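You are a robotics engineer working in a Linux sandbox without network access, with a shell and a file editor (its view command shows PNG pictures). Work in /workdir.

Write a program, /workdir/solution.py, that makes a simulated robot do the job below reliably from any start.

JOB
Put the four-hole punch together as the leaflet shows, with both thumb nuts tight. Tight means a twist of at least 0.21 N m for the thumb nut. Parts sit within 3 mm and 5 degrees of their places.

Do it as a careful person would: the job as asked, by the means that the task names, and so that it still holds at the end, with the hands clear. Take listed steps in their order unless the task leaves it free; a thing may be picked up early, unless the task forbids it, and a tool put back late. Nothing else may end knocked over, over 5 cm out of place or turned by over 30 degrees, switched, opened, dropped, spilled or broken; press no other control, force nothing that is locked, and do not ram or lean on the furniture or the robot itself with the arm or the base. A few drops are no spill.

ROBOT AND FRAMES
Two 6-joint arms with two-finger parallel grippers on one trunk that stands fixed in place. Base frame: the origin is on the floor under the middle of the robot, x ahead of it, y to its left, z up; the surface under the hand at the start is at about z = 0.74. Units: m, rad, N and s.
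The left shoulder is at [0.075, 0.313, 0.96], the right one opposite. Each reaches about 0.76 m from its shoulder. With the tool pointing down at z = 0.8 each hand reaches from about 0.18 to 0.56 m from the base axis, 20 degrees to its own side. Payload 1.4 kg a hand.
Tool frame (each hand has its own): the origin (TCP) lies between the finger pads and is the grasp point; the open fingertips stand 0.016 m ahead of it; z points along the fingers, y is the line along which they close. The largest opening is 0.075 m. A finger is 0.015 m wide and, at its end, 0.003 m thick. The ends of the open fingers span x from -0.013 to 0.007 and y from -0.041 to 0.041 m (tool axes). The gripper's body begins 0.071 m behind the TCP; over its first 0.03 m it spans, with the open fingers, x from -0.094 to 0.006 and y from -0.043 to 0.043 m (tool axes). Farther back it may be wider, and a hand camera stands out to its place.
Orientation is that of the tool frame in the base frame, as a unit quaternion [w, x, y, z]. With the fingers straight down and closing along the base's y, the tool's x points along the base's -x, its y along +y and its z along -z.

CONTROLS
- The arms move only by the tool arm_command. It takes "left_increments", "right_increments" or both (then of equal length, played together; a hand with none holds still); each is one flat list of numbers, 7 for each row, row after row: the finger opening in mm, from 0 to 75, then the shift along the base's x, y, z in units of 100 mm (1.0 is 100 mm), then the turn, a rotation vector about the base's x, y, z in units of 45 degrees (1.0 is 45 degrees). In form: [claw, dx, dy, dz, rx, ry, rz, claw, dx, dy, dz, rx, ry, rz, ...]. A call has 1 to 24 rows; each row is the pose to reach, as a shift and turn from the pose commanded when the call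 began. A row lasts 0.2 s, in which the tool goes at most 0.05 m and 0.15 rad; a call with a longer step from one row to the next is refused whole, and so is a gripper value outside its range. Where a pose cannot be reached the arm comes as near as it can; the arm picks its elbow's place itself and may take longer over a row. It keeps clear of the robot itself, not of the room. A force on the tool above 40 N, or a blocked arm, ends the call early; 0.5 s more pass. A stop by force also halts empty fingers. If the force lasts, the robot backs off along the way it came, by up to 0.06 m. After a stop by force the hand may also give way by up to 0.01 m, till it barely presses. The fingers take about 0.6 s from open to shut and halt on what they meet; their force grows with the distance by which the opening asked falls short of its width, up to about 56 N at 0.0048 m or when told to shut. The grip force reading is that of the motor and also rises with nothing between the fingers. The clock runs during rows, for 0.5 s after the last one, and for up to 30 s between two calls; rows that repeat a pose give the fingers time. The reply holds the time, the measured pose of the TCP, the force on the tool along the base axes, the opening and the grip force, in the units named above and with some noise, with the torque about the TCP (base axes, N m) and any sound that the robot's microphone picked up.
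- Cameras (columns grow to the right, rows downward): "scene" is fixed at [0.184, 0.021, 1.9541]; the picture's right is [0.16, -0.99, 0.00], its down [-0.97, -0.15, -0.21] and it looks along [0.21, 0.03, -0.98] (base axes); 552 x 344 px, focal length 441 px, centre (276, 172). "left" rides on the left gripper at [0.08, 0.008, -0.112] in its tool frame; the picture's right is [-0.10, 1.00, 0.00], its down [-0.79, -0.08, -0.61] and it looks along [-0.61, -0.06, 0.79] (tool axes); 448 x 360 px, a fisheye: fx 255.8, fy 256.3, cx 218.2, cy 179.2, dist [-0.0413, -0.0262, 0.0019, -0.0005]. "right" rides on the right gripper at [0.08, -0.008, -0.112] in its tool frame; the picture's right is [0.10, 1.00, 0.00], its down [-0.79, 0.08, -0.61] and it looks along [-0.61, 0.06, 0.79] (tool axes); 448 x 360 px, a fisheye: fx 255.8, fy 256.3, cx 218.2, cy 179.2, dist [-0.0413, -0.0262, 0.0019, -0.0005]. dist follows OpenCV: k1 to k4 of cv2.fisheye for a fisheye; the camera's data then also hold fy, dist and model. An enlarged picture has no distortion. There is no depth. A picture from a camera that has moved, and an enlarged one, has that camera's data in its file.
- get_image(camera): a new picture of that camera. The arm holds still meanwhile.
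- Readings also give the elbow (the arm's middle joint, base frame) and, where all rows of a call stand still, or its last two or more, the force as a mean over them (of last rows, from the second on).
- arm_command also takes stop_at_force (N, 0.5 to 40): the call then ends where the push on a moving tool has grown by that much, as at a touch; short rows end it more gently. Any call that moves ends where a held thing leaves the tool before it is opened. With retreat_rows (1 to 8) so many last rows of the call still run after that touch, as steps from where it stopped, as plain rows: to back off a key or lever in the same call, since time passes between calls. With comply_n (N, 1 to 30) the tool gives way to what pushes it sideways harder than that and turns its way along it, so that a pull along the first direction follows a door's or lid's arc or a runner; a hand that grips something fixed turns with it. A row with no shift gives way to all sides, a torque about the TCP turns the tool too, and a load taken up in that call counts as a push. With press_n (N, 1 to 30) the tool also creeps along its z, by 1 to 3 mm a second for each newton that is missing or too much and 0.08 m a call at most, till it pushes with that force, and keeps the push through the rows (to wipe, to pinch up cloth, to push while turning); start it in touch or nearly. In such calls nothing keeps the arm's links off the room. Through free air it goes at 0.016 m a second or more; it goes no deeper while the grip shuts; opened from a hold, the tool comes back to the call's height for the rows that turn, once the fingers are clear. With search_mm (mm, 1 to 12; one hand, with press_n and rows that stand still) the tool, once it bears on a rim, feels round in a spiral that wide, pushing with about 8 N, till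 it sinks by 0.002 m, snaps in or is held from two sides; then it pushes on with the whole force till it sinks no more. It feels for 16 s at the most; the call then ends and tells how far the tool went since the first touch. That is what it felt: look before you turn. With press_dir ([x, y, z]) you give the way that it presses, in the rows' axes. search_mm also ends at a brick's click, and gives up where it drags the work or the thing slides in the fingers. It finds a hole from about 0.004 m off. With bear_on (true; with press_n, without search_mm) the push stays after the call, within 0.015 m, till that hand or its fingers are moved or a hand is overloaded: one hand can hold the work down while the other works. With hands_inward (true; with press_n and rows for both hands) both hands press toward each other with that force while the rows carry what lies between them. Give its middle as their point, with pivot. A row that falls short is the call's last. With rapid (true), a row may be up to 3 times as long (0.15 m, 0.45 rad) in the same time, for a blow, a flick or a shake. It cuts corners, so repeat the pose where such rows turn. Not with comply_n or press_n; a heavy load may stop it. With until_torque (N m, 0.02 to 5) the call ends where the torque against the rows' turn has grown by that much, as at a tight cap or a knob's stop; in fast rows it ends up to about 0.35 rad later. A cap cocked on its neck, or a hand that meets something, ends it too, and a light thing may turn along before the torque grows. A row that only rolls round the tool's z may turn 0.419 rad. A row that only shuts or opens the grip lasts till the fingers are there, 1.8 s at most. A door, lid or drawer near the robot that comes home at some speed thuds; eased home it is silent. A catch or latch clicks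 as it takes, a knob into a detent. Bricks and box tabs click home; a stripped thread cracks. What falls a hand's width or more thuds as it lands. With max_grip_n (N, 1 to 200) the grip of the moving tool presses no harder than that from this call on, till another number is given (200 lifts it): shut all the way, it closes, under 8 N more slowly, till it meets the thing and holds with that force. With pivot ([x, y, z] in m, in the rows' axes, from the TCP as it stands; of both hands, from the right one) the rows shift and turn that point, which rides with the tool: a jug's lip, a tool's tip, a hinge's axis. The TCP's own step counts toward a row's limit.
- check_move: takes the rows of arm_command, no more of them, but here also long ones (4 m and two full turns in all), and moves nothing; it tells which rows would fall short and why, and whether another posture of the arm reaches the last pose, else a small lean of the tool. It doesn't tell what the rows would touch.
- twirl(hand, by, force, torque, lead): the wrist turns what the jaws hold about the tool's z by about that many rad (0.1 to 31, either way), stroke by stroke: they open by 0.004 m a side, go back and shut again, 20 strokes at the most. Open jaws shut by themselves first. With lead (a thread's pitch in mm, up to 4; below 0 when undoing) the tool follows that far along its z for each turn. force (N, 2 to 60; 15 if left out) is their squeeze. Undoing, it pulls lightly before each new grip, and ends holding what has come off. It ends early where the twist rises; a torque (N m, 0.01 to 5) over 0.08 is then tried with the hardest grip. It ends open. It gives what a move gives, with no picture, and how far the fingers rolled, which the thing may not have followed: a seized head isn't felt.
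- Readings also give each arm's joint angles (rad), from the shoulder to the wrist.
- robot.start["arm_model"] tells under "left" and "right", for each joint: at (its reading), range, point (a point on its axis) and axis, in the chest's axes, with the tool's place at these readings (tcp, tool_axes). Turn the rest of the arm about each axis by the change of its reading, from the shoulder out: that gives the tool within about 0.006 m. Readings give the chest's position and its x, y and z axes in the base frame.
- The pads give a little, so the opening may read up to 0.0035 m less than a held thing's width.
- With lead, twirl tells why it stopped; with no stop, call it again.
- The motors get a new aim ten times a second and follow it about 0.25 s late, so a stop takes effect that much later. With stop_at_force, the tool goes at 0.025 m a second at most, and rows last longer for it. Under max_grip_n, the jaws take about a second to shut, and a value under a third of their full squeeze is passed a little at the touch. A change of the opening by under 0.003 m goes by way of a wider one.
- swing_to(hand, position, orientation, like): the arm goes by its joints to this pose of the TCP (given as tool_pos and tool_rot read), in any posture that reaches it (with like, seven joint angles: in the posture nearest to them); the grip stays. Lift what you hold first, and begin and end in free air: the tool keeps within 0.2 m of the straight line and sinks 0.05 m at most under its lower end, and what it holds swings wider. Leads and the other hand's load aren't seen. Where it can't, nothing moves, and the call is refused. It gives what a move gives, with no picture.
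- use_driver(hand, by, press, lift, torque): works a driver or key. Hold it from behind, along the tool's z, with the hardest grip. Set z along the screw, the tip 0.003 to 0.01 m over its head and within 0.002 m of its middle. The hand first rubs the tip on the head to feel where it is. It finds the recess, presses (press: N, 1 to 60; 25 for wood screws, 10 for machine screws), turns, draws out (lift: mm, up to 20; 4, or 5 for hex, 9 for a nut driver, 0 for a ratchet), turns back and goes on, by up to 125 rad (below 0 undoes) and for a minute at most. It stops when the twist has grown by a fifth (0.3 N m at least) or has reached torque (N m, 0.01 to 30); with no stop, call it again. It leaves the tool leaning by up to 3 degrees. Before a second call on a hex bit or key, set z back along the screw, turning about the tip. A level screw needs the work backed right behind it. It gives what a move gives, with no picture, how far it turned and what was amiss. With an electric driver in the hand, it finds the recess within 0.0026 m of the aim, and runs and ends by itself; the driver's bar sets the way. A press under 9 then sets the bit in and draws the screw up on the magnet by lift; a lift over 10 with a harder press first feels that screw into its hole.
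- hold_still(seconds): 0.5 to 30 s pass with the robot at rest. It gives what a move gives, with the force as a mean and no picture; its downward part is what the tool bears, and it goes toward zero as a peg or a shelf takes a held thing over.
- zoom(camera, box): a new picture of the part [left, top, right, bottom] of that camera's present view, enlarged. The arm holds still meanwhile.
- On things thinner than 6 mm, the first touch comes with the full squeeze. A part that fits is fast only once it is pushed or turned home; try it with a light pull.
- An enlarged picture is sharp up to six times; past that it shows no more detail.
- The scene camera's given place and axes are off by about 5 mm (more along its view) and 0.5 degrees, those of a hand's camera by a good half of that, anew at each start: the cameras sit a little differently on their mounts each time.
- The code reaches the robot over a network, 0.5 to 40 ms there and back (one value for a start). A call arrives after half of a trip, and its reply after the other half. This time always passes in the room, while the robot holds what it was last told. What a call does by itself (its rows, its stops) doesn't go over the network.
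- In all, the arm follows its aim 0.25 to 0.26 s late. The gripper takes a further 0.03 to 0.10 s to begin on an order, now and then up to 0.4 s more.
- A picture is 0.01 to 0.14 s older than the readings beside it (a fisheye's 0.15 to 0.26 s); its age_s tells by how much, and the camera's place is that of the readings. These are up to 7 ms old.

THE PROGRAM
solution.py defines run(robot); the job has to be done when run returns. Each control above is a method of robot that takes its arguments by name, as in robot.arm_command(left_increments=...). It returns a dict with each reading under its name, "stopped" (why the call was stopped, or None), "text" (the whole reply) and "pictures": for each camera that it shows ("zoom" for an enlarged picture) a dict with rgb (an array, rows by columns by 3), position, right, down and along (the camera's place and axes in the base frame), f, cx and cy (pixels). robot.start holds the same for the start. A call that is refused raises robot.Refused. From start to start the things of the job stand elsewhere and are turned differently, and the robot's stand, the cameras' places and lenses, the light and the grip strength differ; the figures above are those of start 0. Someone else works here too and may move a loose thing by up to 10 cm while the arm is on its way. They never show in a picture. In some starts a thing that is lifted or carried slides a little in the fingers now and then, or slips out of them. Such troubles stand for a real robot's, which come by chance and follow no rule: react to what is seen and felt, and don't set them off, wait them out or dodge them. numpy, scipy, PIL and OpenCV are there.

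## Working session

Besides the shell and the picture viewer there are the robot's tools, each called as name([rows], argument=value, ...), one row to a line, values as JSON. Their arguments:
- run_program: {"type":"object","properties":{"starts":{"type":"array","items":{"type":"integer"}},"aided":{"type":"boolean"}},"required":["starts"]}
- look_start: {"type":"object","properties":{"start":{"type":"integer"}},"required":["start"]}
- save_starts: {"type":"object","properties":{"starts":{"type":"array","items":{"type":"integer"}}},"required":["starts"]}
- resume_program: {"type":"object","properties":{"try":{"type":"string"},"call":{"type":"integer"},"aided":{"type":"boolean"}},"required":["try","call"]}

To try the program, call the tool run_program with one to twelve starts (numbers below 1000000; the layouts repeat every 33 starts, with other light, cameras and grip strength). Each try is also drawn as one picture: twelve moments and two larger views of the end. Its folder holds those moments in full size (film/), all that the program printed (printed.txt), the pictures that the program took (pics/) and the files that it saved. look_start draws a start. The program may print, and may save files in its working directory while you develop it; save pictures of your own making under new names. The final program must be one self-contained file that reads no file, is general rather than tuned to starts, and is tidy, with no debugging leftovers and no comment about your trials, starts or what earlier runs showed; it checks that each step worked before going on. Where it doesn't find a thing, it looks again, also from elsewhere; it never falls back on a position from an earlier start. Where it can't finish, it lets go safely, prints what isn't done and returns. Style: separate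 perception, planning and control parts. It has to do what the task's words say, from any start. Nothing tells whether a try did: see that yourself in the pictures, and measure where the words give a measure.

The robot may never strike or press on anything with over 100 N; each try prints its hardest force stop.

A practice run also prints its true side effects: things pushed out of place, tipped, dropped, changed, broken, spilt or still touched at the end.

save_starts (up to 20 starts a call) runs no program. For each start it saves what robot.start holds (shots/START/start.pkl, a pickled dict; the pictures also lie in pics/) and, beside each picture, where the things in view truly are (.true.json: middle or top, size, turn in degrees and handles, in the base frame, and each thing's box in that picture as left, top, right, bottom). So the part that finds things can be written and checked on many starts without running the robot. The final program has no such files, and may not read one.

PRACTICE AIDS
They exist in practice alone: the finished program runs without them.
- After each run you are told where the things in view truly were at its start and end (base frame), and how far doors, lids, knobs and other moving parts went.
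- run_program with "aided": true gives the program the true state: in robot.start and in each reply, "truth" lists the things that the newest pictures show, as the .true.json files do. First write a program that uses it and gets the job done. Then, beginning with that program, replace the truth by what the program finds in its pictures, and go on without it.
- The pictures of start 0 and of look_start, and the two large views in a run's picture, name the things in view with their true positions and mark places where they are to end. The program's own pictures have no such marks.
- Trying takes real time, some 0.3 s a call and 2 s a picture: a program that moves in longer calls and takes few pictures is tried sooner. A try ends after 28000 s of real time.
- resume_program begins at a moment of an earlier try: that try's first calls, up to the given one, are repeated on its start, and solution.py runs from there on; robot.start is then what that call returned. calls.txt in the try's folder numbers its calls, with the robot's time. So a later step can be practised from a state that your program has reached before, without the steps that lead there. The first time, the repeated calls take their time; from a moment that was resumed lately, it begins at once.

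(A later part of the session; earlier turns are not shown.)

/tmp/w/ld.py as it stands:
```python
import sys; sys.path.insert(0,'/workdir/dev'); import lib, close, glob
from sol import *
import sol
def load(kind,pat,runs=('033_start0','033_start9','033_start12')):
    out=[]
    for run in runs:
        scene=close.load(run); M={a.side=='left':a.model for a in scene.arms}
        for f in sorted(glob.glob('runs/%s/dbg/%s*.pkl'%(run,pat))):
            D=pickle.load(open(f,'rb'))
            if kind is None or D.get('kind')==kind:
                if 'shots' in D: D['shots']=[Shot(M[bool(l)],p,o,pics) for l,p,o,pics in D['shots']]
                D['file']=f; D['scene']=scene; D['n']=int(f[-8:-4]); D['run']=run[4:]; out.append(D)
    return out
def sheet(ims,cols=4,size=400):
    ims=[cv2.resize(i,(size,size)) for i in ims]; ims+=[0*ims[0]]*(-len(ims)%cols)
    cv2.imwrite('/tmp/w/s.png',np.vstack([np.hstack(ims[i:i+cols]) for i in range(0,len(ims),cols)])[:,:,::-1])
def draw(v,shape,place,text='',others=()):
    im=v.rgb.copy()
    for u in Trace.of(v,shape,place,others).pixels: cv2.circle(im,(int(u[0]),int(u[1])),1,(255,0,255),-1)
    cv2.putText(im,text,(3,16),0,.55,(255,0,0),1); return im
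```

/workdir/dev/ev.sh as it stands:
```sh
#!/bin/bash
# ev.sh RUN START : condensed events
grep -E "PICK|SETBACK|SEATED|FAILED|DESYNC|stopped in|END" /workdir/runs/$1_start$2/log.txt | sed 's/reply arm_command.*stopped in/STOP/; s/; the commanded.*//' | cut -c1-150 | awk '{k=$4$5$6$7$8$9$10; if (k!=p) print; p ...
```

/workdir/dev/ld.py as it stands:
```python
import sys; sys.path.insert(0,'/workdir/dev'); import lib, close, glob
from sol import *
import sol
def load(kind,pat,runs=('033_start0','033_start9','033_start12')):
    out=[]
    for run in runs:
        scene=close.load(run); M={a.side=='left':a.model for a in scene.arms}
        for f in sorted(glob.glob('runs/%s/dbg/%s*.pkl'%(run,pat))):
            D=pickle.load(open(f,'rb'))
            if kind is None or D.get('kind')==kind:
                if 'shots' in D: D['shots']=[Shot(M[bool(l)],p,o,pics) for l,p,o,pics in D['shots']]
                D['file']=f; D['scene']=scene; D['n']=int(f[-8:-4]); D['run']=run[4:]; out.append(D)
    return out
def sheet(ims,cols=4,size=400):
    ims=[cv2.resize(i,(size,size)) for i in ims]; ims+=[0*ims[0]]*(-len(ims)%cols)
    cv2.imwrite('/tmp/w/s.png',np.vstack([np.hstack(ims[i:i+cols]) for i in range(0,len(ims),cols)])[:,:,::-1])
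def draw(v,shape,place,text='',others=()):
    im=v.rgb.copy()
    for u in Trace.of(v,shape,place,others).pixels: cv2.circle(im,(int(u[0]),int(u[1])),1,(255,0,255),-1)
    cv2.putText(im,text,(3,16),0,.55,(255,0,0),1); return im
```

View /tmp/w/s.png

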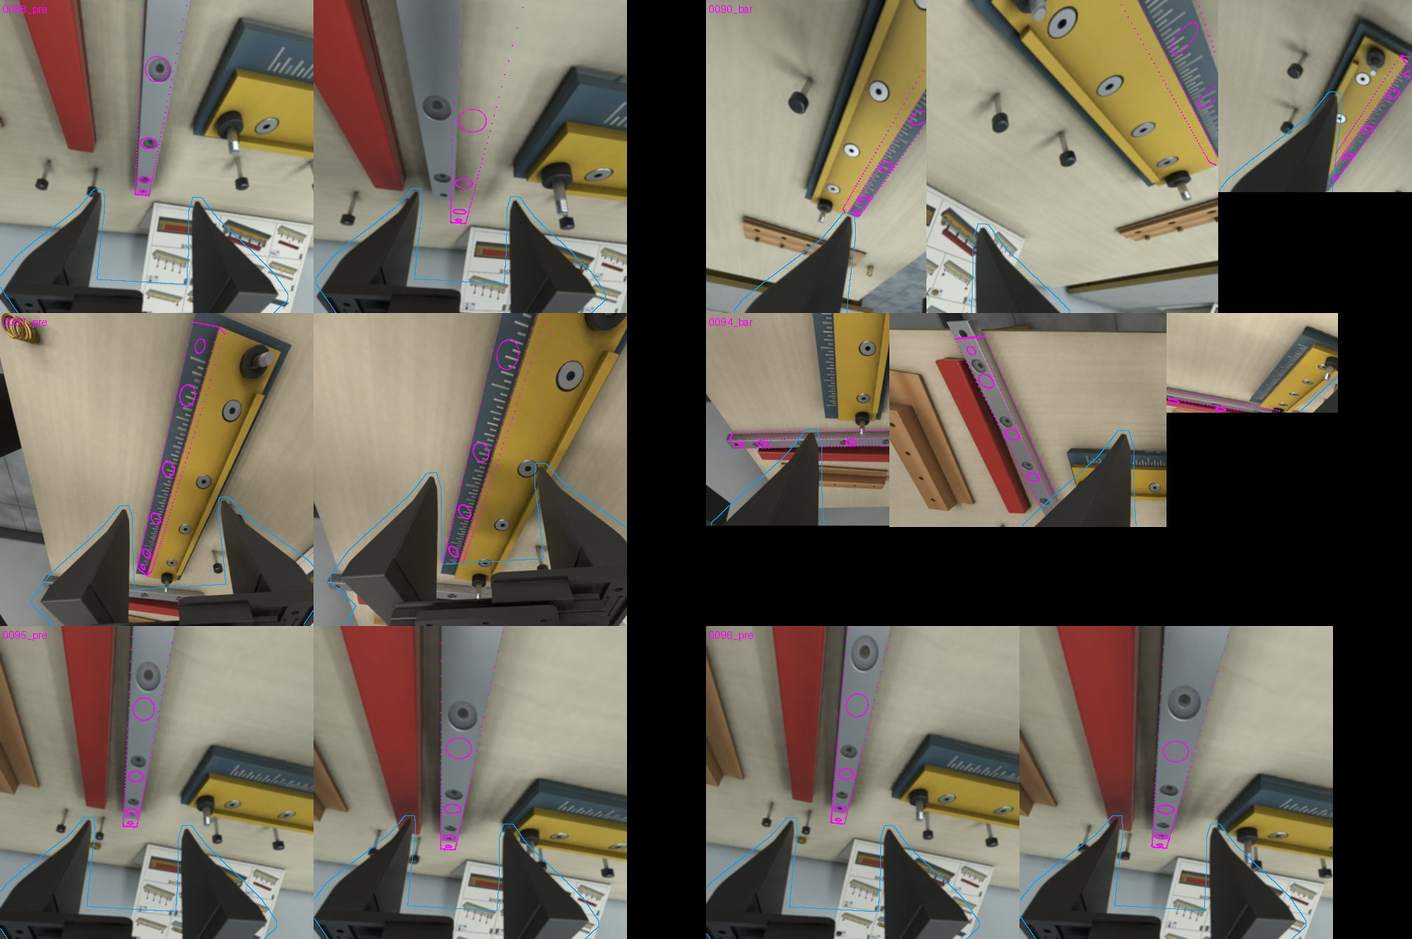

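View /tmp/w/s2.png

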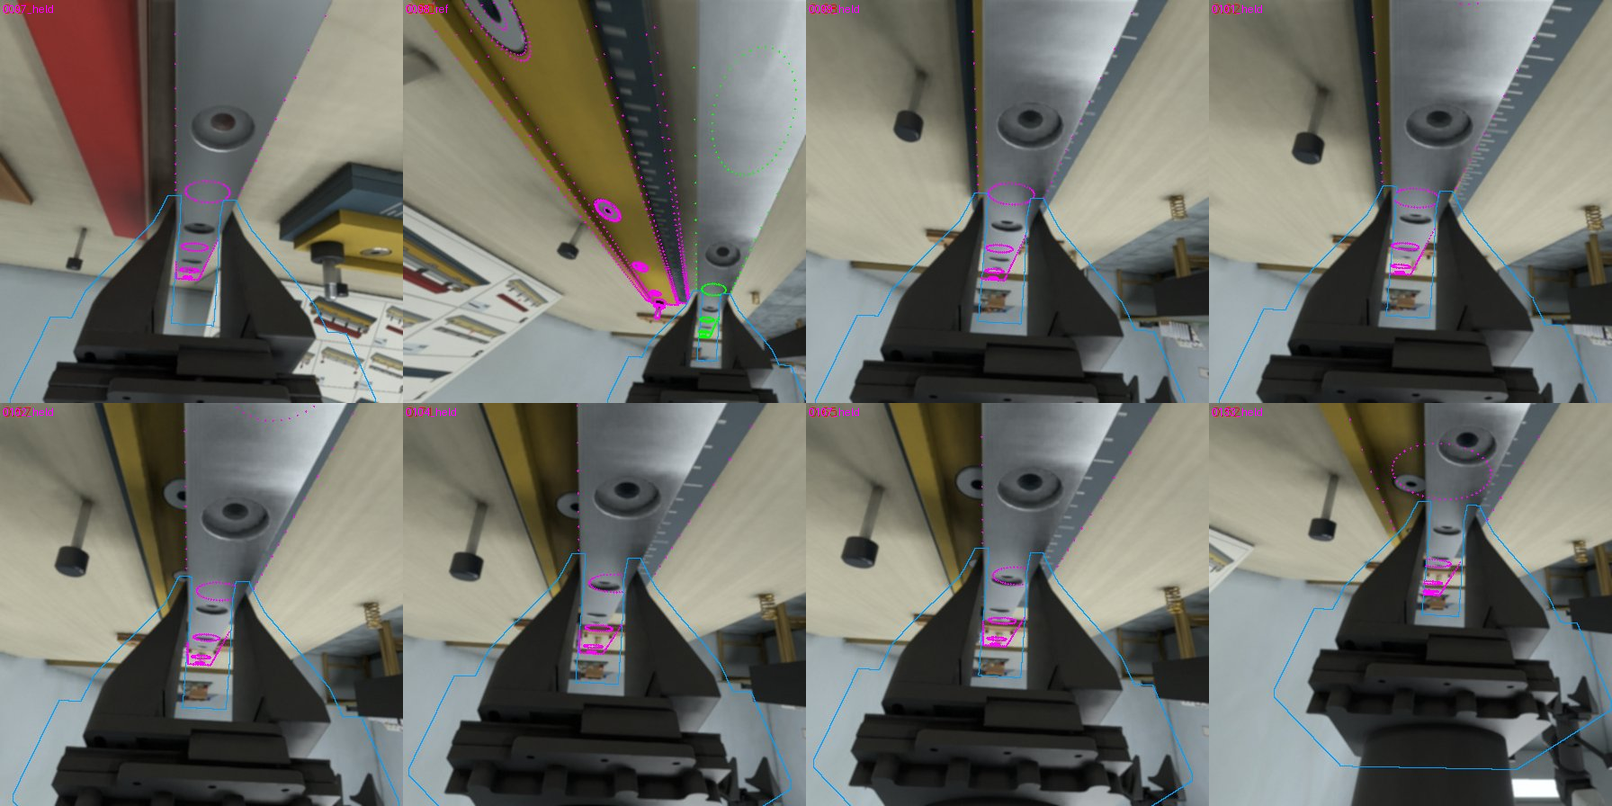

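```bash
cd /workdir && cat src/c_vision.py
```

```text
from b_shapes import *  #DBG


# =============================================================================
# Perception: pictures, colours and edges
# =============================================================================

def paint_hull(image, pixels, value):
    cv2.fillConvexPoly(image, cv2.convexHull(np.round(pixels * 8).astype(np.int32)), value, shift=3)


class View:
    """An enlarged picture with its camera's pose, the table's colour in it and a mask of the hand."""

    DIRECTIONS = 8

    def __init__(self, picture, camera, table=None, hand=()):
        self.rgb = np.asarray(picture["rgb"])
        self.focal = float(picture["f"])
        self.centre = np.array([picture["cx"], picture["cy"]]) - 0.5
        self.camera = camera
        self.table = table
        self.masked = self.silhouette(hand, 2 + 0.006 * self.focal)
        self._edge_maps = {}

    def crop(self, points, margin):
        """The part of the view within a margin, in metres, around some points."""
        pixels, size = self.project(points), np.array(self.rgb.shape[1::-1])
        spare = margin / self.pixel_size(np.mean(points, 0)) + 8
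        low = np.clip(pixels.min(0) - spare, 0, size - 32).astype(int)
        high = np.clip(pixels.max(0) + spare, low + 32, size).astype(int)
        window = np.s_[low[1]:high[1], low[0]:high[0]]
        cx, cy = self.centre - low + 0.5
        part = View(dict(rgb=self.rgb[window], f=self.focal, cx=cx, cy=cy), self.camera, self.table)
        part.masked = self.masked[window]
        if self.table is not None:
            part.materials = self.materials[window]
        return part

    def nudged(self, pixels):
        """The view with all that it projects moved by so many pixels."""
        view = copy.copy(self)
        view.centre = self.centre + pixels
        return view

    def moved(self, motion):
        view = copy.copy(self)
        view.camera = motion @ self.camera
        return view

    @property
    def eye(self):
        return self.camera[:3, 3]

    def local(self, points):
        return (np.asarray(points) - self.eye) @ self.camera[:3, :3]

    def project(self, points):
        local = self.local(points)
        return self.centre + self.focal * local[..., :2] / np.maximum(local[..., 2:], 5 * MM)

    def rays(self, pixels):
        slopes = (np.asarray(pixels, float) - self.centre) / self.focal
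        return unit(np.concatenate([slopes, np.ones_like(slopes[..., :1])], -1) @ self.camera[:3, :3].T)

    def ground(self, pixels, height):
        """Where the pixels' rays meet the level plane at that height."""
        rays = self.rays(pixels)
        return self.eye + rays * ((height - self.eye[2]) / np.minimum(rays[..., 2:], -1e-3))

    def pixel_size(self, point):
        return max(self.local(point)[2], 0.02) / self.focal

    def takes_in(self, thing):
        """Whether some of a thing may lie in the picture."""
        pixels = self.project(thing.bounds)
        return (pixels.min(0) < self.rgb.shape[1::-1]).all() and (pixels.max(0) > 0).all()

    def silhouette(self, pieces, margin=0):
        """A mask of convex pieces, grown by the margin in pixels."""
        mask = np.zeros(self.rgb.shape[:2], np.uint8)
        for corners in pieces:
            if self.local(corners)[:, 2].max() > 5 * MM:
                paint_hull(mask, self.project(corners), 1)
        size = 2 * int(round(margin)) + 1
        return cv2.dilate(mask, np.ones((size, size), np.uint8)) > 0

    def shows(self, pixels):
        """Which pixels lie inside the picture and not on the hand."""
        height, width = self.rgb.shape[:2]
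        inside = (pixels > 2).all(-1) & (pixels < [width - 3, height - 3]).all(-1)
        return inside & ~self.at(self.masked, pixels)

    def at(self, image, pixels):
        """The values of a picture-sized array at the nearest pixels."""
        columns = np.clip(pixels[..., 0] + 0.5, 0, image.shape[1] - 1).astype(int)
        rows = np.clip(pixels[..., 1] + 0.5, 0, image.shape[0] - 1).astype(int)
        return image[rows, columns]

    @cached_property
    def materials(self):
        """The material at each pixel, judged by its colour against the table's."""
        tone = np.log((cv2.GaussianBlur(self.rgb, (0, 0), 0.8).astype(np.float32) + 6) / np.float32(self.table + 6))
        tone = cv2.transform(tone, np.float32([[1, 0, -1], [1, -1, 0], [1 / 3, 1 / 3, 1 / 3]]))
        samples = tone[::6, ::6].reshape(-1, 3)
        bare = (np.abs(samples) < [0.15, 0.1, 0.6]).all(1)
        if bare.mean() > 0.2:
            tone -= np.median(samples[bare], 0)
        warm, red, light = cv2.split(tone)
        materials = np.full(warm.shape, BARE, np.uint8)
        materials[(warm < -0.1) | (light > 0.45)] = STEEL
        materials[(light < -0.8) & (warm < 0.12)] = BLACK
        materials[(warm < -0.38) & (red < -0.15) & (light < -0.25)] = BLUE
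        materials[(warm > 0.25) & (red > 0.11)] = WOOD
        materials[(warm > 0.22) & (red < 0.33 * warm)] = YELLOW
        materials[(red > 0.45) & (red > 0.7 * warm)] = RED
        materials[self.masked] = HIDDEN
        return materials

    def unexplained(self, things):
        """The materials, with those that known things account for hidden; the guide bar's top covers the bed."""
        materials = self.materials.copy()
        tops = [thing.bounds[1::2] for thing in things if thing.kind is GUIDE and thing.seated]
        for thing in things:
            if thing.kind.materials == (WOOD,) or not self.takes_in(thing):
                continue
            margin = min(2.5 * MM / self.pixel_size(thing.middle), 10) + 1
            covered = self.silhouette(thing.pieces, margin)
            if thing.kind is BED and tops:
                covered &= ~ndimage.minimum_filter(self.silhouette(tops), 2 * int(margin) + 1)
            own = np.isin(np.arange(8), thing.kind.materials + (BARE,))
            materials[covered] = np.where(own, HIDDEN, np.arange(8))[materials[covered]]
        return materials

    @cached_property
    def smooth(self):
        return cv2.GaussianBlur(np.sqrt(self.rgb.astype(np.float32) / 255), (0, 0), 0.8)

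    @cached_property
    def _gradient(self):
        """The strength of the edge at each pixel, and twice its direction as a unit vector."""
        gx = cv2.Sobel(self.smooth, cv2.CV_32F, 1, 0, scale=1 / 8)
        gy = cv2.Sobel(self.smooth, cv2.CV_32F, 0, 1, scale=1 / 8)
        add = np.ones((1, 3), np.float32)
        cosine, sine = cv2.transform(gx * gx - gy * gy, add), cv2.transform(2 * gx * gy, add)
        square = cv2.magnitude(cosine, sine) + 1e-12
        return np.sqrt(square), cosine / square, sine / square

    @cached_property
    def faint(self):
        """The strength of an edge that just stands out from the grain."""
        return max(0.008, 2.5 * float(np.median(self._gradient[0][::4, ::4])))

    def edge_maps(self, scale):
        """For each direction, a map (shrunk by the scale) of how near such an edge lies."""
        if scale not in self._edge_maps:
            strength, cosine, sine = self._gradient
            clear = strength ** 2 / (strength ** 2 + (2 * self.faint) ** 2)
            maps = []
            for angle in np.arange(self.DIRECTIONS) * 2 * np.pi / self.DIRECTIONS:
                agree = np.maximum(cosine * float(np.cos(angle)) + sine * float(np.sin(angle)), 0)
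                pooled = cv2.dilate(clear * agree ** 3, np.ones((scale, scale), np.uint8),
                                    anchor=(0, 0))[::scale, ::scale]
                maps.append(cv2.GaussianBlur(pooled, (3, 3), 0.7))
            self._edge_maps[scale] = np.array(maps)
        return self._edge_maps[scale]

    def nearest_edges(self, pixels, normals, reach):
        """The offset along each normal to the most likely edge, and that edge's strength."""
        steps = np.arange(-np.ceil(reach) - 2, np.ceil(reach) + 3)
        lines = (pixels[:, None] + normals[:, None] * steps[:, None]).astype(np.float32)
        profile = cv2.remap(self.smooth, lines[..., 0], lines[..., 1], cv2.INTER_LINEAR,
                            borderMode=cv2.BORDER_REPLICATE)
        slope = np.sqrt(np.square(profile[:, 2:] - profile[:, :-2]).sum(2)) / 2
        before, here, after = slope[:, :-2], slope[:, 1:-1], slope[:, 2:]
        merit = np.sqrt(here) * np.exp(-0.5 * (steps[2:-2] / reach) ** 2) * (here >= before) * (here >= after)
        index = np.arange(len(pixels)), merit.argmax(1)
        before, here, after = before[index], here[index], after[index]
        offsets = steps[2:-2][index[1]] + 0.5 * (before - after) / np.minimum(before - 2 * here + after, -1e-9)
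        _, cosine, sine = self._gradient
        found = pixels + normals * offsets[:, None]
        agree = (self.at(cosine, found) * (normals[:, 0] ** 2 - normals[:, 1] ** 2)
                 + self.at(sine, found) * 2 * normals[:, 0] * normals[:, 1])
        return offsets, here * (merit[index] > 0) * (agree > 0.5)


@dataclass
class Trace:
    """The points of a shape's edges that one view can show."""

    view: View
    points: np.ndarray
    pixels: np.ndarray
    normals: np.ndarray
    lengths: np.ndarray

    @classmethod
    def of(cls, view, shape, place, others=()):
        points, steps = shape.edges(carry(inverse(place), view.eye))
        points, steps = carry(place, points), steps @ place[:3, :3].T
        keep = view.shows(view.project(points)) & (view.local(points)[:, 2] > 0.02)
        points, steps = points[keep], steps[keep]
        for other in others:
            if len(points) and view.takes_in(other):
                keep = ~other.hides(points, view.eye)
                points, steps = points[keep], steps[keep]
        along = view.project(points + steps / 2) - view.project(points - steps / 2)
        return cls(view, points, view.project(points), unit(along)[:, ::-1] * [-1, 1],
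                   np.linalg.norm(along, axis=1))

    def thinned(self, most):
        step = 1 + len(self.points) // most
        return Trace(self.view, self.points[::step], self.pixels[::step], self.normals[::step],
                     self.lengths[::step] * step)

    def support(self, pixels, tolerance):
        """The length of edge that the picture bears out, for each of many places of the points."""
        scale = int(np.clip(np.ceil(tolerance / self.view.pixel_size(self.points.mean(0))), 2, 12))
        maps = self.view.edge_maps(scale)
        angles = np.arctan2(self.normals[:, 1], self.normals[:, 0])
        bins = np.round(angles / np.pi * len(maps)).astype(int) % len(maps)
        cells = np.clip((pixels + 0.5) / scale, 0, np.array(maps.shape[:0:-1]) - 1).astype(int)
        return maps[bins, cells[..., 1], cells[..., 0]] @ self.lengths

    def gradient(self):
        """How far each point moves along its normal, in pixels, for a shift in space."""
        local = self.view.local(self.points)
        slope = (self.normals * local[:, :2]).sum(1) / local[:, 2]
        return (np.c_[self.normals, -slope] * self.view.focal / local[:, 2:]) @ self.view.camera[:3, :3].T


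@dataclass
class Fit:
    """A pose found from edges, how well they fix it, and the share of them that was there."""

    place: np.ndarray
    information: np.ndarray
    share: float
    length: float


def edge_scores(views, shape, place, twists, step, others=()):
    """How well the pictures' edges agree with the shape at each of many nearby poses."""
    total, weight = np.zeros(len(twists)), 1e-9
    moves = twisted(place, twists) @ inverse(place)
    for view in views:
        trace = Trace.of(view, shape, place, others).thinned(250)
        if len(trace.points):
            points = trace.points @ moves[:, :3, :3].transpose(0, 2, 1) + moves[:, None, :3, 3]
            total += trace.support(view.project(points), step)
            weight += trace.lengths.sum()
    return total / weight


def refine(views, shape, place, spread, reach, others=(), expected=None):
    """Fit a shape's pose to the edges that lie within reach of it.

    The spread holds the standard deviations, in turn and shift, of the pose around the expected one,
    or else is the inverse of their covariance.
    """
    expected = place if expected is None else expected
    prior = spread if np.ndim(spread) == 2 else np.diag(1 / np.square(spread))
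    fit = Fit(place, np.zeros((6, 6)), 0.0, 0.0)
    for part in (1, 0.6, 0.35, 0.2, 0):
        rows = []
        for view in views:
            trace = Trace.of(view, shape, fit.place, others)
            if len(trace.points):
                size = view.pixel_size(trace.points.mean(0))
                span = max(2.0, 0.3 * MM / size, part * reach / size)
                offsets, strengths = view.nearest_edges(trace.pixels, trace.normals, span)
                gradient = trace.gradient()
                trust = np.clip(strengths / view.faint - 0.7, 0, 2) / 2
                rows.append(np.c_[np.cross(trace.points - fit.place[:3, 3], gradient), gradient, offsets,
                                  trust, trace.lengths, np.full(len(trust), span), np.full(len(trust), size)])
        if not rows:
            break
        rows = np.vstack(rows)
        jacobian, (offsets, trust, lengths, spans, sizes) = rows[:, :6], rows[:, 6:].T
        worth = trust * lengths / np.maximum(8, 3 * MM / sizes) / np.maximum(1, 0.15 * MM / sizes) ** 2
        pull = prior @ twist_between(fit.place, expected)
        twist = np.zeros(6)
        for softness in (1.0, 0.5, 0.3, 0.25, 0.25):
            errors = offsets - jacobian @ twist
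            weights = worth / (1 + (errors / np.maximum(0.7, softness * spans)) ** 2)
            information = jacobian.T @ (jacobian * weights[:, None])
            twist = np.linalg.solve(information + prior, jacobian.T @ (weights * offsets) + pull)
        found = (trust > 0.15) & (np.abs(errors) < np.maximum(1.2, 0.35 * MM / sizes))
        fit = Fit(twisted(fit.place, twist), information, lengths @ found / lengths.sum(), lengths @ sizes)
    return fit


def locate(views, shape, place, spread, reach, others=(), swing=0.0, level=True):
    """Find a shape that lies within reach of a pose, turned about z by no more than the swing."""
    while reach > 2.5 * MM:
        step = reach / 5
        shifts = np.arange(-5, 6) * step
        count = int(np.ceil(swing * 0.12 / step))
        twists = grid([0], [0], np.linspace(-swing, swing, 2 * count + 1), shifts, shifts, [0] if level else shifts)
        scores = edge_scores(views, shape, place, twists, step, others)
        scores *= 1 - 0.03 * np.sum(twists[:, 3:] ** 2, 1) / reach ** 2
        place = twisted(place, twists[scores.argmax()])
        reach, swing = 1.1 * step, swing / max(count, 1)
    return refine(views, shape, place, spread, max(reach, 2 * MM), others)


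def locate_coil(views, place, spread, shifts, others=()):
    """Find a spring by its wire at one of some shifts from a pose; it may be spun any way."""
    coil, twists, starts = Coil(), np.c_[0 * shifts, shifts], []
    for spun in place @ pose(about(2, np.arange(8) * np.pi / 4)):
        scores = edge_scores(views, coil, spun, twists, 0.5 * MM, others)
        starts.append((scores.max(), twisted(spun, twists[scores.argmax()])))
    starts.sort(key=lambda start: -start[0])
    return max((refine(views, coil, start, spread, MM, others) for _, start in starts[:4]), key=lambda fit: fit.share)


def table_colour(views):
    """The colour of the table: the commonest light one over its middle."""
    spots = grid(np.linspace(0.28, 0.66, 40), np.linspace(-0.55, 0.55, 100), [TABLE])
    colours = []
    for view in views:
        pixels = view.project(spots)
        colours.append(view.at(view.rgb, pixels[view.shows(pixels)]).astype(float))
    colours = np.vstack(colours)
    brightness = colours.sum(1)
    return np.median(colours[brightness >= np.percentile(brightness, 50)], 0)
```

```bash
cd /workdir && dev/ev.sh 043 41 | cut -c1-150; cat runs/043_start41/printed.txt | tail -30 | cut -c1-200
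```

```text
   66   15  108 PICK die left [323.8 266.1 749. ] tilt 0 cost 1.9 pitch 15 elbow 2.21 final
  123   17  133 PICK die right [329.8  -2.3 751.1] tilt 0 cost 2.6 pitch 7 elbow 1.33 final
  176   17  160 PICK die right [401.4   6.4 749. ] tilt 0 cost 2.9 pitch 22 elbow 1.40 final
  188   17  167 SETBACK the fingers missed the die
  234   20  221 PICK die right [444.5 -23.1 748.5] tilt 0 cost 3.0 pitch 23 elbow 1.24 final
  287   20  249 PICK die left [363.7 108.9 751.5] tilt 0 cost 3.3 pitch 23 elbow 1.95 final
  329   23  274 PICK paper bed left [480.1 187.7 749.2] tilt 0 cost 13.3 pitch 15 elbow 1.39 relay
  366   24  293 PICK paper bed right [293.  -60.  749.2] tilt 0 cost 7.7 pitch 30 elbow 1.02 final
  432   25  326 PICK collar left [426.9 244.1 746.2] tilt 0 cost 2.7 pitch 0 elbow 1.39 final
  472   26  348 PICK collar left [491.4 438.  746.8] tilt 0 cost 9.1 pitch 15 elbow 1.28 relay
  503   27  365 PICK collar right [292. -30. 746.] tilt 0 cost 3.5 pitch 15 elbow 1.78 final
  544   28  387 PICK guide bar right [ 488.1 -274.9  748. ] tilt 0 cost 10.8 pitch 38 elbow 1.90 final
  614   31  422 PICK thumb nut right [ 455.9 -392.6  752.7] tilt 3 cost 9.1 pitch 3 elbow 1.48 relay
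  646   32  439 PICK thumb nut left [292.  -30.  746.5] tilt 0 cost 3.4 pitch 8 elbow 1.37 final
  664   32  449   STOP row 8 (left hand): the held thing left the tool
  664   32  449 SETBACK the left arm was stopped: stopped in row 8 (left hand): the held thing left the tool
  668   33  452 PICK thumb nut left [328.3 -17.2 746.5] tilt 0 cost 3.4 pitch 8 elbow 1.30 final
  671   33  453 DESYNC [ 2.6  4.4  1.5 -2.6  0.9 -1.6] [-0.9  0.7  1.2  0.9  0.   0.1] [-0.9  0.7  1.2  0.9  0.   0.1]
  677   33  461 SETBACK the thumb nut has gone from its place
  773   48  571 PICK thumb nut right [ 450.  -467.7  751.9] tilt 0 cost 9.6 pitch 15 elbow 1.34 relay
  805   49  588 PICK thumb nut left [292.  -30.  746.5] tilt 0 cost 3.4 pitch 8 elbow 1.40 final
 1107   50  754   STOP row 4 (left hand): the torque grew by the amount asked
 1127   50  772 DESYNC [-5.3 20.2  4.7 -2.7 -1.9 -3.7] [-0.6  0.7  1.3  0.8  0.7  1.2] [-0.6  0.7  1.2  0.8  0.7  1.2]
 1127   51  774 SETBACK no thumb nut is within reach
 1196   65  874 PICK thumb nut left [403.5 381.1 754.5] tilt 95 cost 31.9 pitch 18 elbow 1.89 relay
 1219   67  882 SETBACK the thumb nut lies differently
 1223   68  885 PICK thumb nut left [403.4 379.8 754.3] tilt 95 cost 26.2 pitch 35 elbow 0.92 relay
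 1236   68  892 SETBACK the fingers missed the thumb nut
 1310   81  994 SETBACK no thumb nut is within reach
 1480  111 1194 PICK thumb nut right [368.4 -43.5 754.1] tilt 90 cost 25.0 pitch 46 elbow 1.75 relay
 1492  113 1202 SETBACK the thumb nut lies differently
 1501  114 1206 PICK thumb nut left [369.3 -42.5 754.6] tilt 89 cost 22.9 pitch 52 elbow 1.77 relay
 1519  116 1214 SETBACK the fingers missed the thumb nut
 1606  138 1318 SETBACK no thumb nut is within reach
 1774  178 1518 PICK thumb nut left [661.2 298.1 754.4] tilt 96 cost 32.2 pitch 28 elbow 0.89 relay
 1800  180 1526 SETBACK the thumb nut lies differently
 1804  181 1529 PICK thumb nut left [660.2 296.4 756.2] tilt 95 cost 32.1 pitch 41 elbow 1.15 relay
 1820  183 1536 SETBACK the fingers missed the thumb nut
 1872  187 1600 FAILED call cap
 1878  187 1602 END peak 246
At 118 s: a die is seen on its seat.
At 176 s: a die is seen on its seat.
At 188 s: the fingers missed the die.
At 282 s: a die is seen on its seat.
At 329 s: a die is seen on its seat.
At 427 s: a paper bed is seen on its seat.
At 472 s: a collar is seen on its seat.
At 544 s: a collar is seen on its seat.
At 614 s: a guide bar is seen on its seat.
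At 664 s: the left arm was stopped: stopped in row 8 (left hand): the held thing left the tool; the commanded pose is now the measured one.
At 677 s: the thumb nut has gone from its place.
The twist on a thumb nut has risen to 0.45 N m after 5.7 turns.
At 1127 s: a thumb nut is seen on its seat.
At 1127 s: no thumb nut is within reach.
At 1219 s: the thumb nut lies differently.
At 1236 s: the fingers missed the thumb nut.
At 1310 s: no thumb nut is within reach.
At 1382 s: no thumb nut is within reach.
At 1492 s: the thumb nut lies differently.
At 1519 s: the fingers missed the thumb nut.
At 1606 s: no thumb nut is within reach.
At 1689 s: no thumb nut is within reach.
At 1800 s: the thumb nut lies differently.
At 1820 s: the fingers missed the thumb nut.
Not finished: call cap. Still to be fitted: thumb nut, spring, pin, handle bar.
```

```bash
cd /workdir && awk '$1>=640 && $1<=775' runs/043_start41/log.txt | cut -c1-190 | grep -v "blob.*--" | head -60; echo ...; awk '$1>=1127 && $1<=1600' runs/043_start41/log.txt | cut -c1-190 | grep -v "blob.*--" | head -80; ls runs/043_start41/dbg | awk -F_ '$1>=60' | grep -v held | tr '\n' ' '
```

```text
  646   32  439 PICK thumb nut left [292.  -30.  746.5] tilt 0 cost 3.4 pitch 8 elbow 1.37 final
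  653   32  443   close 2 t0 967 c0.95 e0.69 fit 0.80
  653   32  443  delta [-8.5 -2.6  0.  -3.9 -5.2  0.9] no truth
  661   32  446  closed 0.0261 58.9 miss [ 3.9 -4.1 -1.5 -0.1  0.7 -0.7]
  662   32  448  held [ 1.4  0.  14.8] [-0.2 -4.4  0.1 -0.5 -0.3 -0.5] 0.89 no truth
  664   32  449   reply arm_command ['heard: thud, thud', 'stopped in row 8 (left hand): the held thing left the tool; the commanded pose is now the measured one']
  664   32  449 SETBACK the left arm was stopped: stopped in row 8 (left hand): the held thing left the tool; the commanded pose is now the measured one
  664   32  449  lost at [328.3 -17.2 825.6] from [288.1 -35.2 747.4] opening 0.0
  668   33  452 PICK thumb nut left [328.3 -17.2 746.5] tilt 0 cost 3.4 pitch 8 elbow 1.30 final
  671   33  453 DESYNC [ 2.6  4.4  1.5 -2.6  0.9 -1.6] [-0.9  0.7  1.2  0.9  0.   0.1] [-0.9  0.7  1.2  0.9  0.   0.1]
  677   33  461 SETBACK the thumb nut has gone from its place
  764   46  566  slid 0.25 -> 0.28 [  3.8 -19.1  -0.1]
  764   47  566  ray 0.25 -> 0.29 [ 2.5  5.2  1.  -7.2 -5.7  8.8]
  764   47  566  ref 0.29 1076 [  7.4   6.1  -9.7  -7.1 -13.3  17.7]
  766   47  568  slid 0.25 -> 0.27 [  3.8 -19.1  -0.1]
  766   47  568  ref 0.25 1131 [ 4.6 -0.2 -6.7  1.4 -8.3  6.8]
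  768   47  570  slid 0.26 -> 0.24 [  3.8 -19.1  -0.1]
  768   47  570  ref 0.26 1134 [ 5.   0.5 -7.8  0.7 -8.   7.5]
  768   47  570   search_seats the punch isn't seen
  773   48  571 PICK thumb nut right [ 450.  -467.7  751.9] tilt 0 cost 9.6 pitch 15 elbow 1.34 relay
...
 1127   50  772 DESYNC [-5.3 20.2  4.7 -2.7 -1.9 -3.7] [-0.6  0.7  1.3  0.8  0.7  1.2] [-0.6  0.7  1.2  0.8  0.7  1.2]
 1127   51  774  ref 0.79 1255 [ 5.5 -3.2  8.9  3.2  3.8  1.7]
 1127   51  774  done thumb nut 101 2 0.84 [11.7 -0.  -0.  -0.1  0.1  0.3] True no truth
 1127   51  774 PUNCH MOVED [  6.5  -4.6  -9.5  -9.2 -21.1  -0.5]
 1127   51  774 SEATED thumb nut
 1127   51  774 SETBACK no thumb nut is within reach
 1196   57  874 blob 0.80 [367. -41.  17.] 4 OK thumb nut t90 196 c0.37 e0.38 | thumb nut t88 186 c0.29 e0.39 | thumb nut t90 184 c0.37 e0.39
 1196   58  874 blob 0.79 [403. 379.  12.] 4 OK thumb nut t95 292 c0.58 e0.43 | thumb nut t96 256 c0.60 e0.41 | thumb nut t89 253 c0.57 e0.39
 1196   59  874 blob 0.73 [664. 298.   6.] 4 OK thumb nut t90 226 c0.34 e0.43 | thumb nut t88 212 c0.37 e0.42 | thumb nut t87 184 c0.30 e0.40
 1196   61  874 blob 0.71 [769. 292.   6.] 4 OK thumb nut t93 243 c0.38 e0.48 | thumb nut t90 208 c0.35 e0.47 | thumb nut t90 201 c0.33 e0.45
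 1196   64  874 found thumb nut [403.5 381.1 754.4] tilt 95 no truth
 1196   65  874 PICK thumb nut left [403.5 381.1 754.5] tilt 95 cost 31.9 pitch 18 elbow 1.89 relay
 1214   66  878   close 2 t89 391 c0.56 e0.63 fit 0.46
 1214   66  878   close 2 t90 376 c0.57 e0.57 fit 0.45
 1214   66  878   close 2 t89 359 c0.58 e0.59 fit 0.45
 1214   66  878   close 2 t92 338 c0.47 e0.56 fit 0.41
 1214   66  878   close 1 t87 388 c0.56 e0.63 fit 0.40
 1214   66  878   close 1 t89 377 c0.57 e0.60 fit 0.48
 1214   66  878   close 1 t88 351 c0.53 e0.58 fit 0.47
 1214   66  878   close 1 t90 348 c0.53 e0.57 fit 0.45
 1219   67  882 blob 0.66 [400. 382.  17.] 2 OK thumb nut t95 380 c0.66 e0.50 | thumb nut t91 347 c0.61 e0.51 | thumb nut t88 335 c0.63 e0.51
 1219   67  882  around [-0.1 -1.3 -1.2] tilt 95 no truth
 1219   67  882 SETBACK the thumb nut lies differently
 1223   68  885 PICK thumb nut left [403.4 379.8 754.3] tilt 95 cost 26.2 pitch 35 elbow 0.92 relay
 1236   68  892  closed 0.0 44.0 miss [-1.7  7.9 -2.9 -1.9 -2.3 -0.1]
 1236   68  892 SETBACK the fingers missed the thumb nut
 1271   71  944 blob 0.75 [376. 382.   6.] 4 OK spring t90 292 c0.60 e0.61 | spring t90 287 c0.59 e0.61 | spring t87 256 c0.54 e0.49
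 1271   73  944 found spring [374.7 381.8 747.1] tilt 90 no truth
 1310   81  994 SETBACK no thumb nut is within reach
 1382   90 1093 SETBACK no thumb nut is within reach
 1459  101 1193 blob 0.78 [367. -41.  12.] 4 OK thumb nut t90 191 c0.30 e0.41 | thumb nut t90 187 c0.40 e0.36 | thumb nut t89 183 c0.28 e0.41
 1459  103 1193 blob 0.78 [664. 298.   6.] 4 OK thumb nut t91 192 c0.36 e0.40 | thumb nut t89 182 c0.32 e0.42 | thumb nut t89 172 c0.31 e0.39
 1459  104 1193 blob 0.70 [766. 292.   6.] 4 OK thumb nut t91 207 c0.33 e0.48 | thumb nut t92 170 c0.26 e0.44 | thumb nut t86 150 c0.19 e0.44
 1459  110 1193 found thumb nut [368.4 -43.5 754.1] tilt 90 no truth
 1480  111 1194 PICK thumb nut right [368.4 -43.5 754.1] tilt 90 cost 25.0 pitch 46 elbow 1.75 relay
 1486  112 1198   close 2 t89 386 c0.43 e0.62 fit 0.39
 1486  112 1198   close 2 t92 381 c0.48 e0.63 fit 0.44
 1486  112 1198   close 2 t90 375 c0.48 e0.60 fit 0.33
 1486  112 1198   close 2 t87 295 c0.39 e0.54 fit 0.26
 1486  112 1198   close 1 t90 318 c0.36 e0.63 fit 0.35
 1486  112 1198   close 1 t90 293 c0.33 e0.59 fit 0.39
 1486  112 1198   close 1 t91 278 c0.37 e0.54 fit 0.36
 1486  112 1198   close 1 t87 197 c0.28 e0.48 fit 0.25
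 1492  113 1202 blob 0.58 [373. -44.   6.] 2 OK thumb nut t89 390 c0.57 e0.56 | thumb nut t93 382 c0.59 e0.54 | thumb nut t94 375 c0.56 e0.54
 1492  113 1202  around [0.9 1.  0.5] tilt 89 no truth
 1492  113 1202 SETBACK the thumb nut lies differently
 1501  114 1206 PICK thumb nut left [369.3 -42.5 754.6] tilt 89 cost 22.9 pitch 52 elbow 1.77 relay
 1510  115 1211   close 2 t91 394 c0.42 e0.65 fit 0.21
 1510  115 1211   close 2 t89 383 c0.42 e0.64 fit 0.35
 1510  115 1211   close 2 t90 369 c0.40 e0.61 fit 0.31
 1510  115 1211   close 2 t91 346 c0.43 e0.55 fit 0.33
 1510  116 1211   close 1 t90 358 c0.38 e0.63 fit 0.32
 1510  116 1211   close 1 t90 346 c0.35 e0.64 fit 0.30
 1510  116 1211   close 1 t91 329 c0.32 e0.65 fit 0.29
 1510  116 1211   close 1 t88 256 c0.29 e0.53 fit 0.32
 1519  116 1214  closed 0.0142 59.0 miss [-1.   2.2  2.6  0.7 -0.7  0.3]
 1519  116 1214 SETBACK the fingers missed the thumb nut
 1560  117 1268 blob 0.75 [370. -44.  23.] 4 OK spring t0 366 c0.84 e0.68 | thumb nut t180 136 c-0.01 e0.48 | thumb nut t0 12 c-0.01 e0.38
 1560  129 1268 found spring [372.2 -42.9 754.1] tilt 0 no truth
0062_ref.jpg 0063_ref.jpg 0064_ref.jpg 0065_done.jpg 0066_pre.jpg 0068_ref.jpg 0070_ref.jpg 0076_ref.jpg 0077_ref.jpg 0078_done.jpg 0079_pre.jpg 0082_pre.jpg 0084_pre.jpg 0088_ref.jpg 0089_ref.jpg 0090_ref.jpg 0091_pre.jpg 0094_pre.jpg 0097_ref.jpg 0098_ref.jpg 0099_ref.jpg 0100_ref.jpg 0101_done.jpg 0104_pre.jpg 0106_pre.jpg 0113_pre.jpg 0115_pre.jpg 0122_pre.jpg 0124_pre.jpg around0085.pkl around0105.pkl around0114.pkl around0123.pkl ck_end.pkl ck_survey.pkl done0008.pkl done0015.pkl done0024.pkl done0031.pkl done0033.pkl done0048.pkl done0055.pkl done0065.pkl done0078.pkl done0101.pkl pre0002.pkl pre0009.pkl pre0016.pkl pre0018.pkl pre0025.pkl pre0034.pkl pre0037.pkl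 pre0049.pkl pre0056.pkl pre0059.pkl pre0066.pkl pre0079.pkl pre0082.pkl pre0084.pkl pre0091.pkl pre0094.pkl pre0104.pkl pre0106.pkl pre0113.pkl pre0115.pkl pre0122.pkl pre0124.pkl ref0005.pkl ref0006.pkl ref0007.pkl ref0012.pkl ref0013.pkl ref0014.pkl ref0021.pkl ref0022.pkl ref0023.pkl ref0028.pkl ref0029.pkl ref0030.pkl ref0032.pkl ref0039.pkl ref0046.pkl ref0047.pkl ref0052.pkl ref0053.pkl ref0054.pkl ref0062.pkl ref0063.pkl ref0064.pkl ref0068.pkl ref0070.pkl ref0076.pkl ref0077.pkl ref0088.pkl ref0089.pkl ref0090.pkl ref0097.pkl ref0098.pkl ref0099.pkl ref0100.pkl search0017.pkl search0086.pkl search0087.pkl search0102.pkl search0103.pkl search0107.pkl search0108.pkl search0109.pkl search0110.pkl search0111.pkl search0112.pkl search0116.pkl search0117.pkl search0118.pkl search0119.pkl search0120.pkl search0121.pkl search0125.pkl 
```

View /workdir/runs/043_start41/film.png

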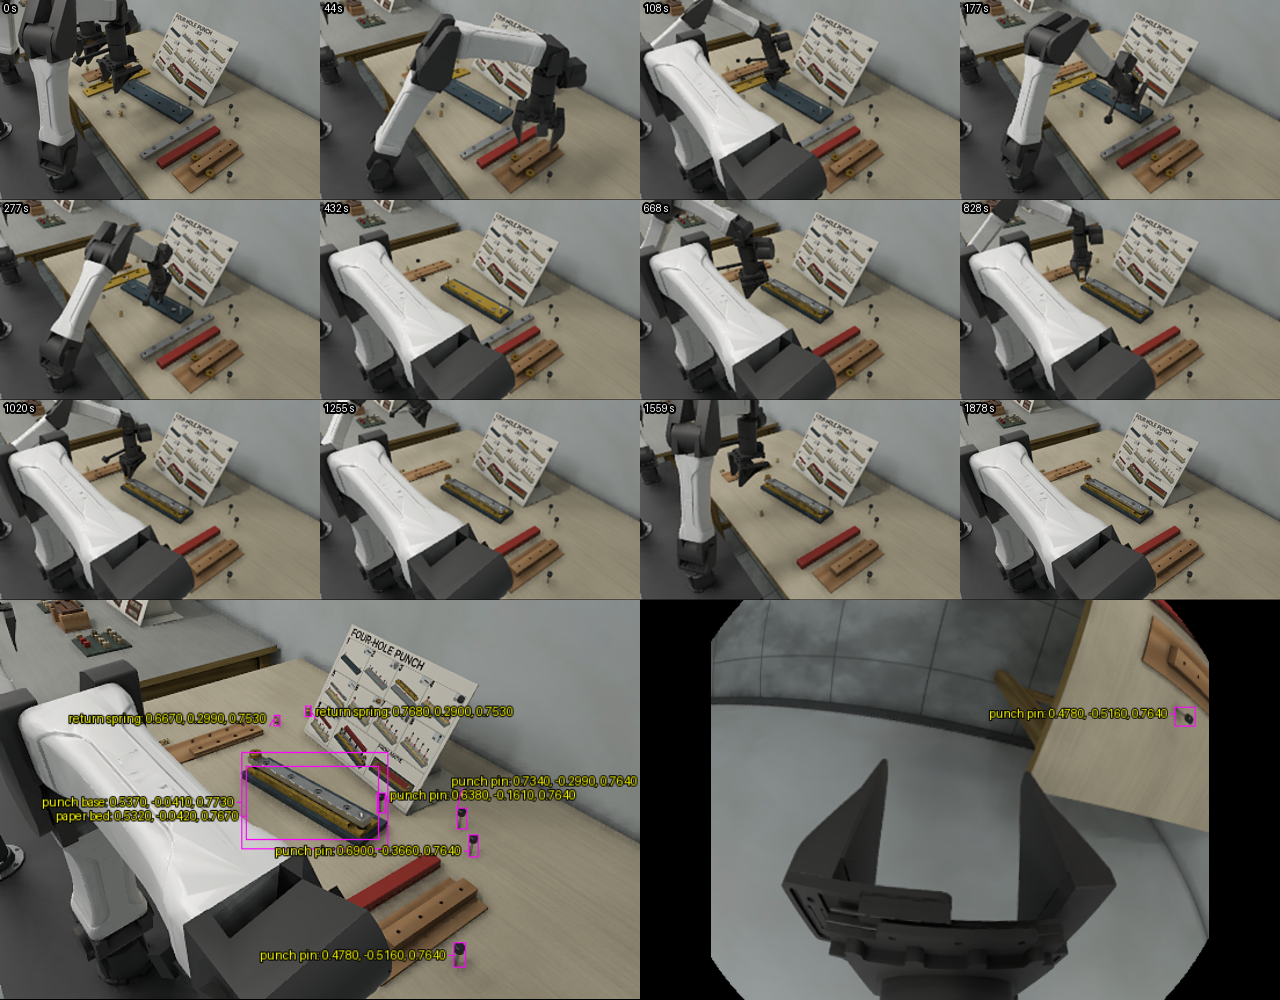

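```bash
cd /workdir && sed -n 445,464p runs/043_start41/calls.txt | cut -c1-260; cat dev/srch.py; ls runs/043_start41/pics | wc -l; ls runs/043_start41/film; grep -n "heard" runs/043_start41/log.txt | cut -c1-160 | head -20
```

```text
445 659.3 s arm_command
446 660.8 s arm_command
447 662.5 s arm_command
448 662.5 s zoom
449 664.5 s arm_command
450 665.9 s arm_command
451 666.8 s arm_command
452 668.3 s arm_command
453 670.9 s arm_command
454 671.6 s swing_to
455 671.6 s zoom
456 673.4 s arm_command
457 673.4 s zoom
458 675.2 s hold_still
459 675.2 s zoom
460 677.3 s arm_command
461 677.3 s zoom
462 678.9 s arm_command
463 679.6 s arm_command
464 680.9 s arm_command
import sys; sys.path.insert(0,'/workdir/dev')
from ld import *
DBG['dir']='/tmp/w'
import os
np.set_printoptions(precision=0,suppress=True,linewidth=200)
def one(run,n):
    D=load(None,'search%04d'%n,[run])[0]; scene=D['scene']
    scene.things=[Thing(KINDS()[k],p,s) for k,p,s in D['things']]
    return D,scene
if __name__=='__main__':
  lines=[]
  sol.log=lambda *a: lines.append(' '.join(str(x) for x in a))
  for arg in sys.argv[1:]:
    run,ns=arg.split(':')
    for n in ns.split(','):
        D,scene=one(run,int(n)); t0=time.process_time(); lines.clear()
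        found=find_small_parts(D['shots'],scene.things,scene.missing(),scene.chances())
        print(run,n,len(D['shots']),{k.name:c for k,c in scene.missing().items()},'%.0fs'%(time.process_time()-t0),[(t.kind.name,t.middle*1e3,round(np.degrees(t.tilt))) for t in found])
        for l in lines:
            if ' OK ' in l or os.environ.get('ALL'): print('     ',l[:130])
1222
00_0s.png
01_44s.png
02_108s.png
03_177s.png
04_277s.png
05_432s.png
06_668s.png
07_828s.png
08_1020s.png
09_1255s.png
10_1559s.png
11_1878s.png
259:  664   32  449   reply arm_command ['heard: thud, thud', 'stopped in row 8 (left hand): the held thing left the tool; the commanded pose is now the measure
```

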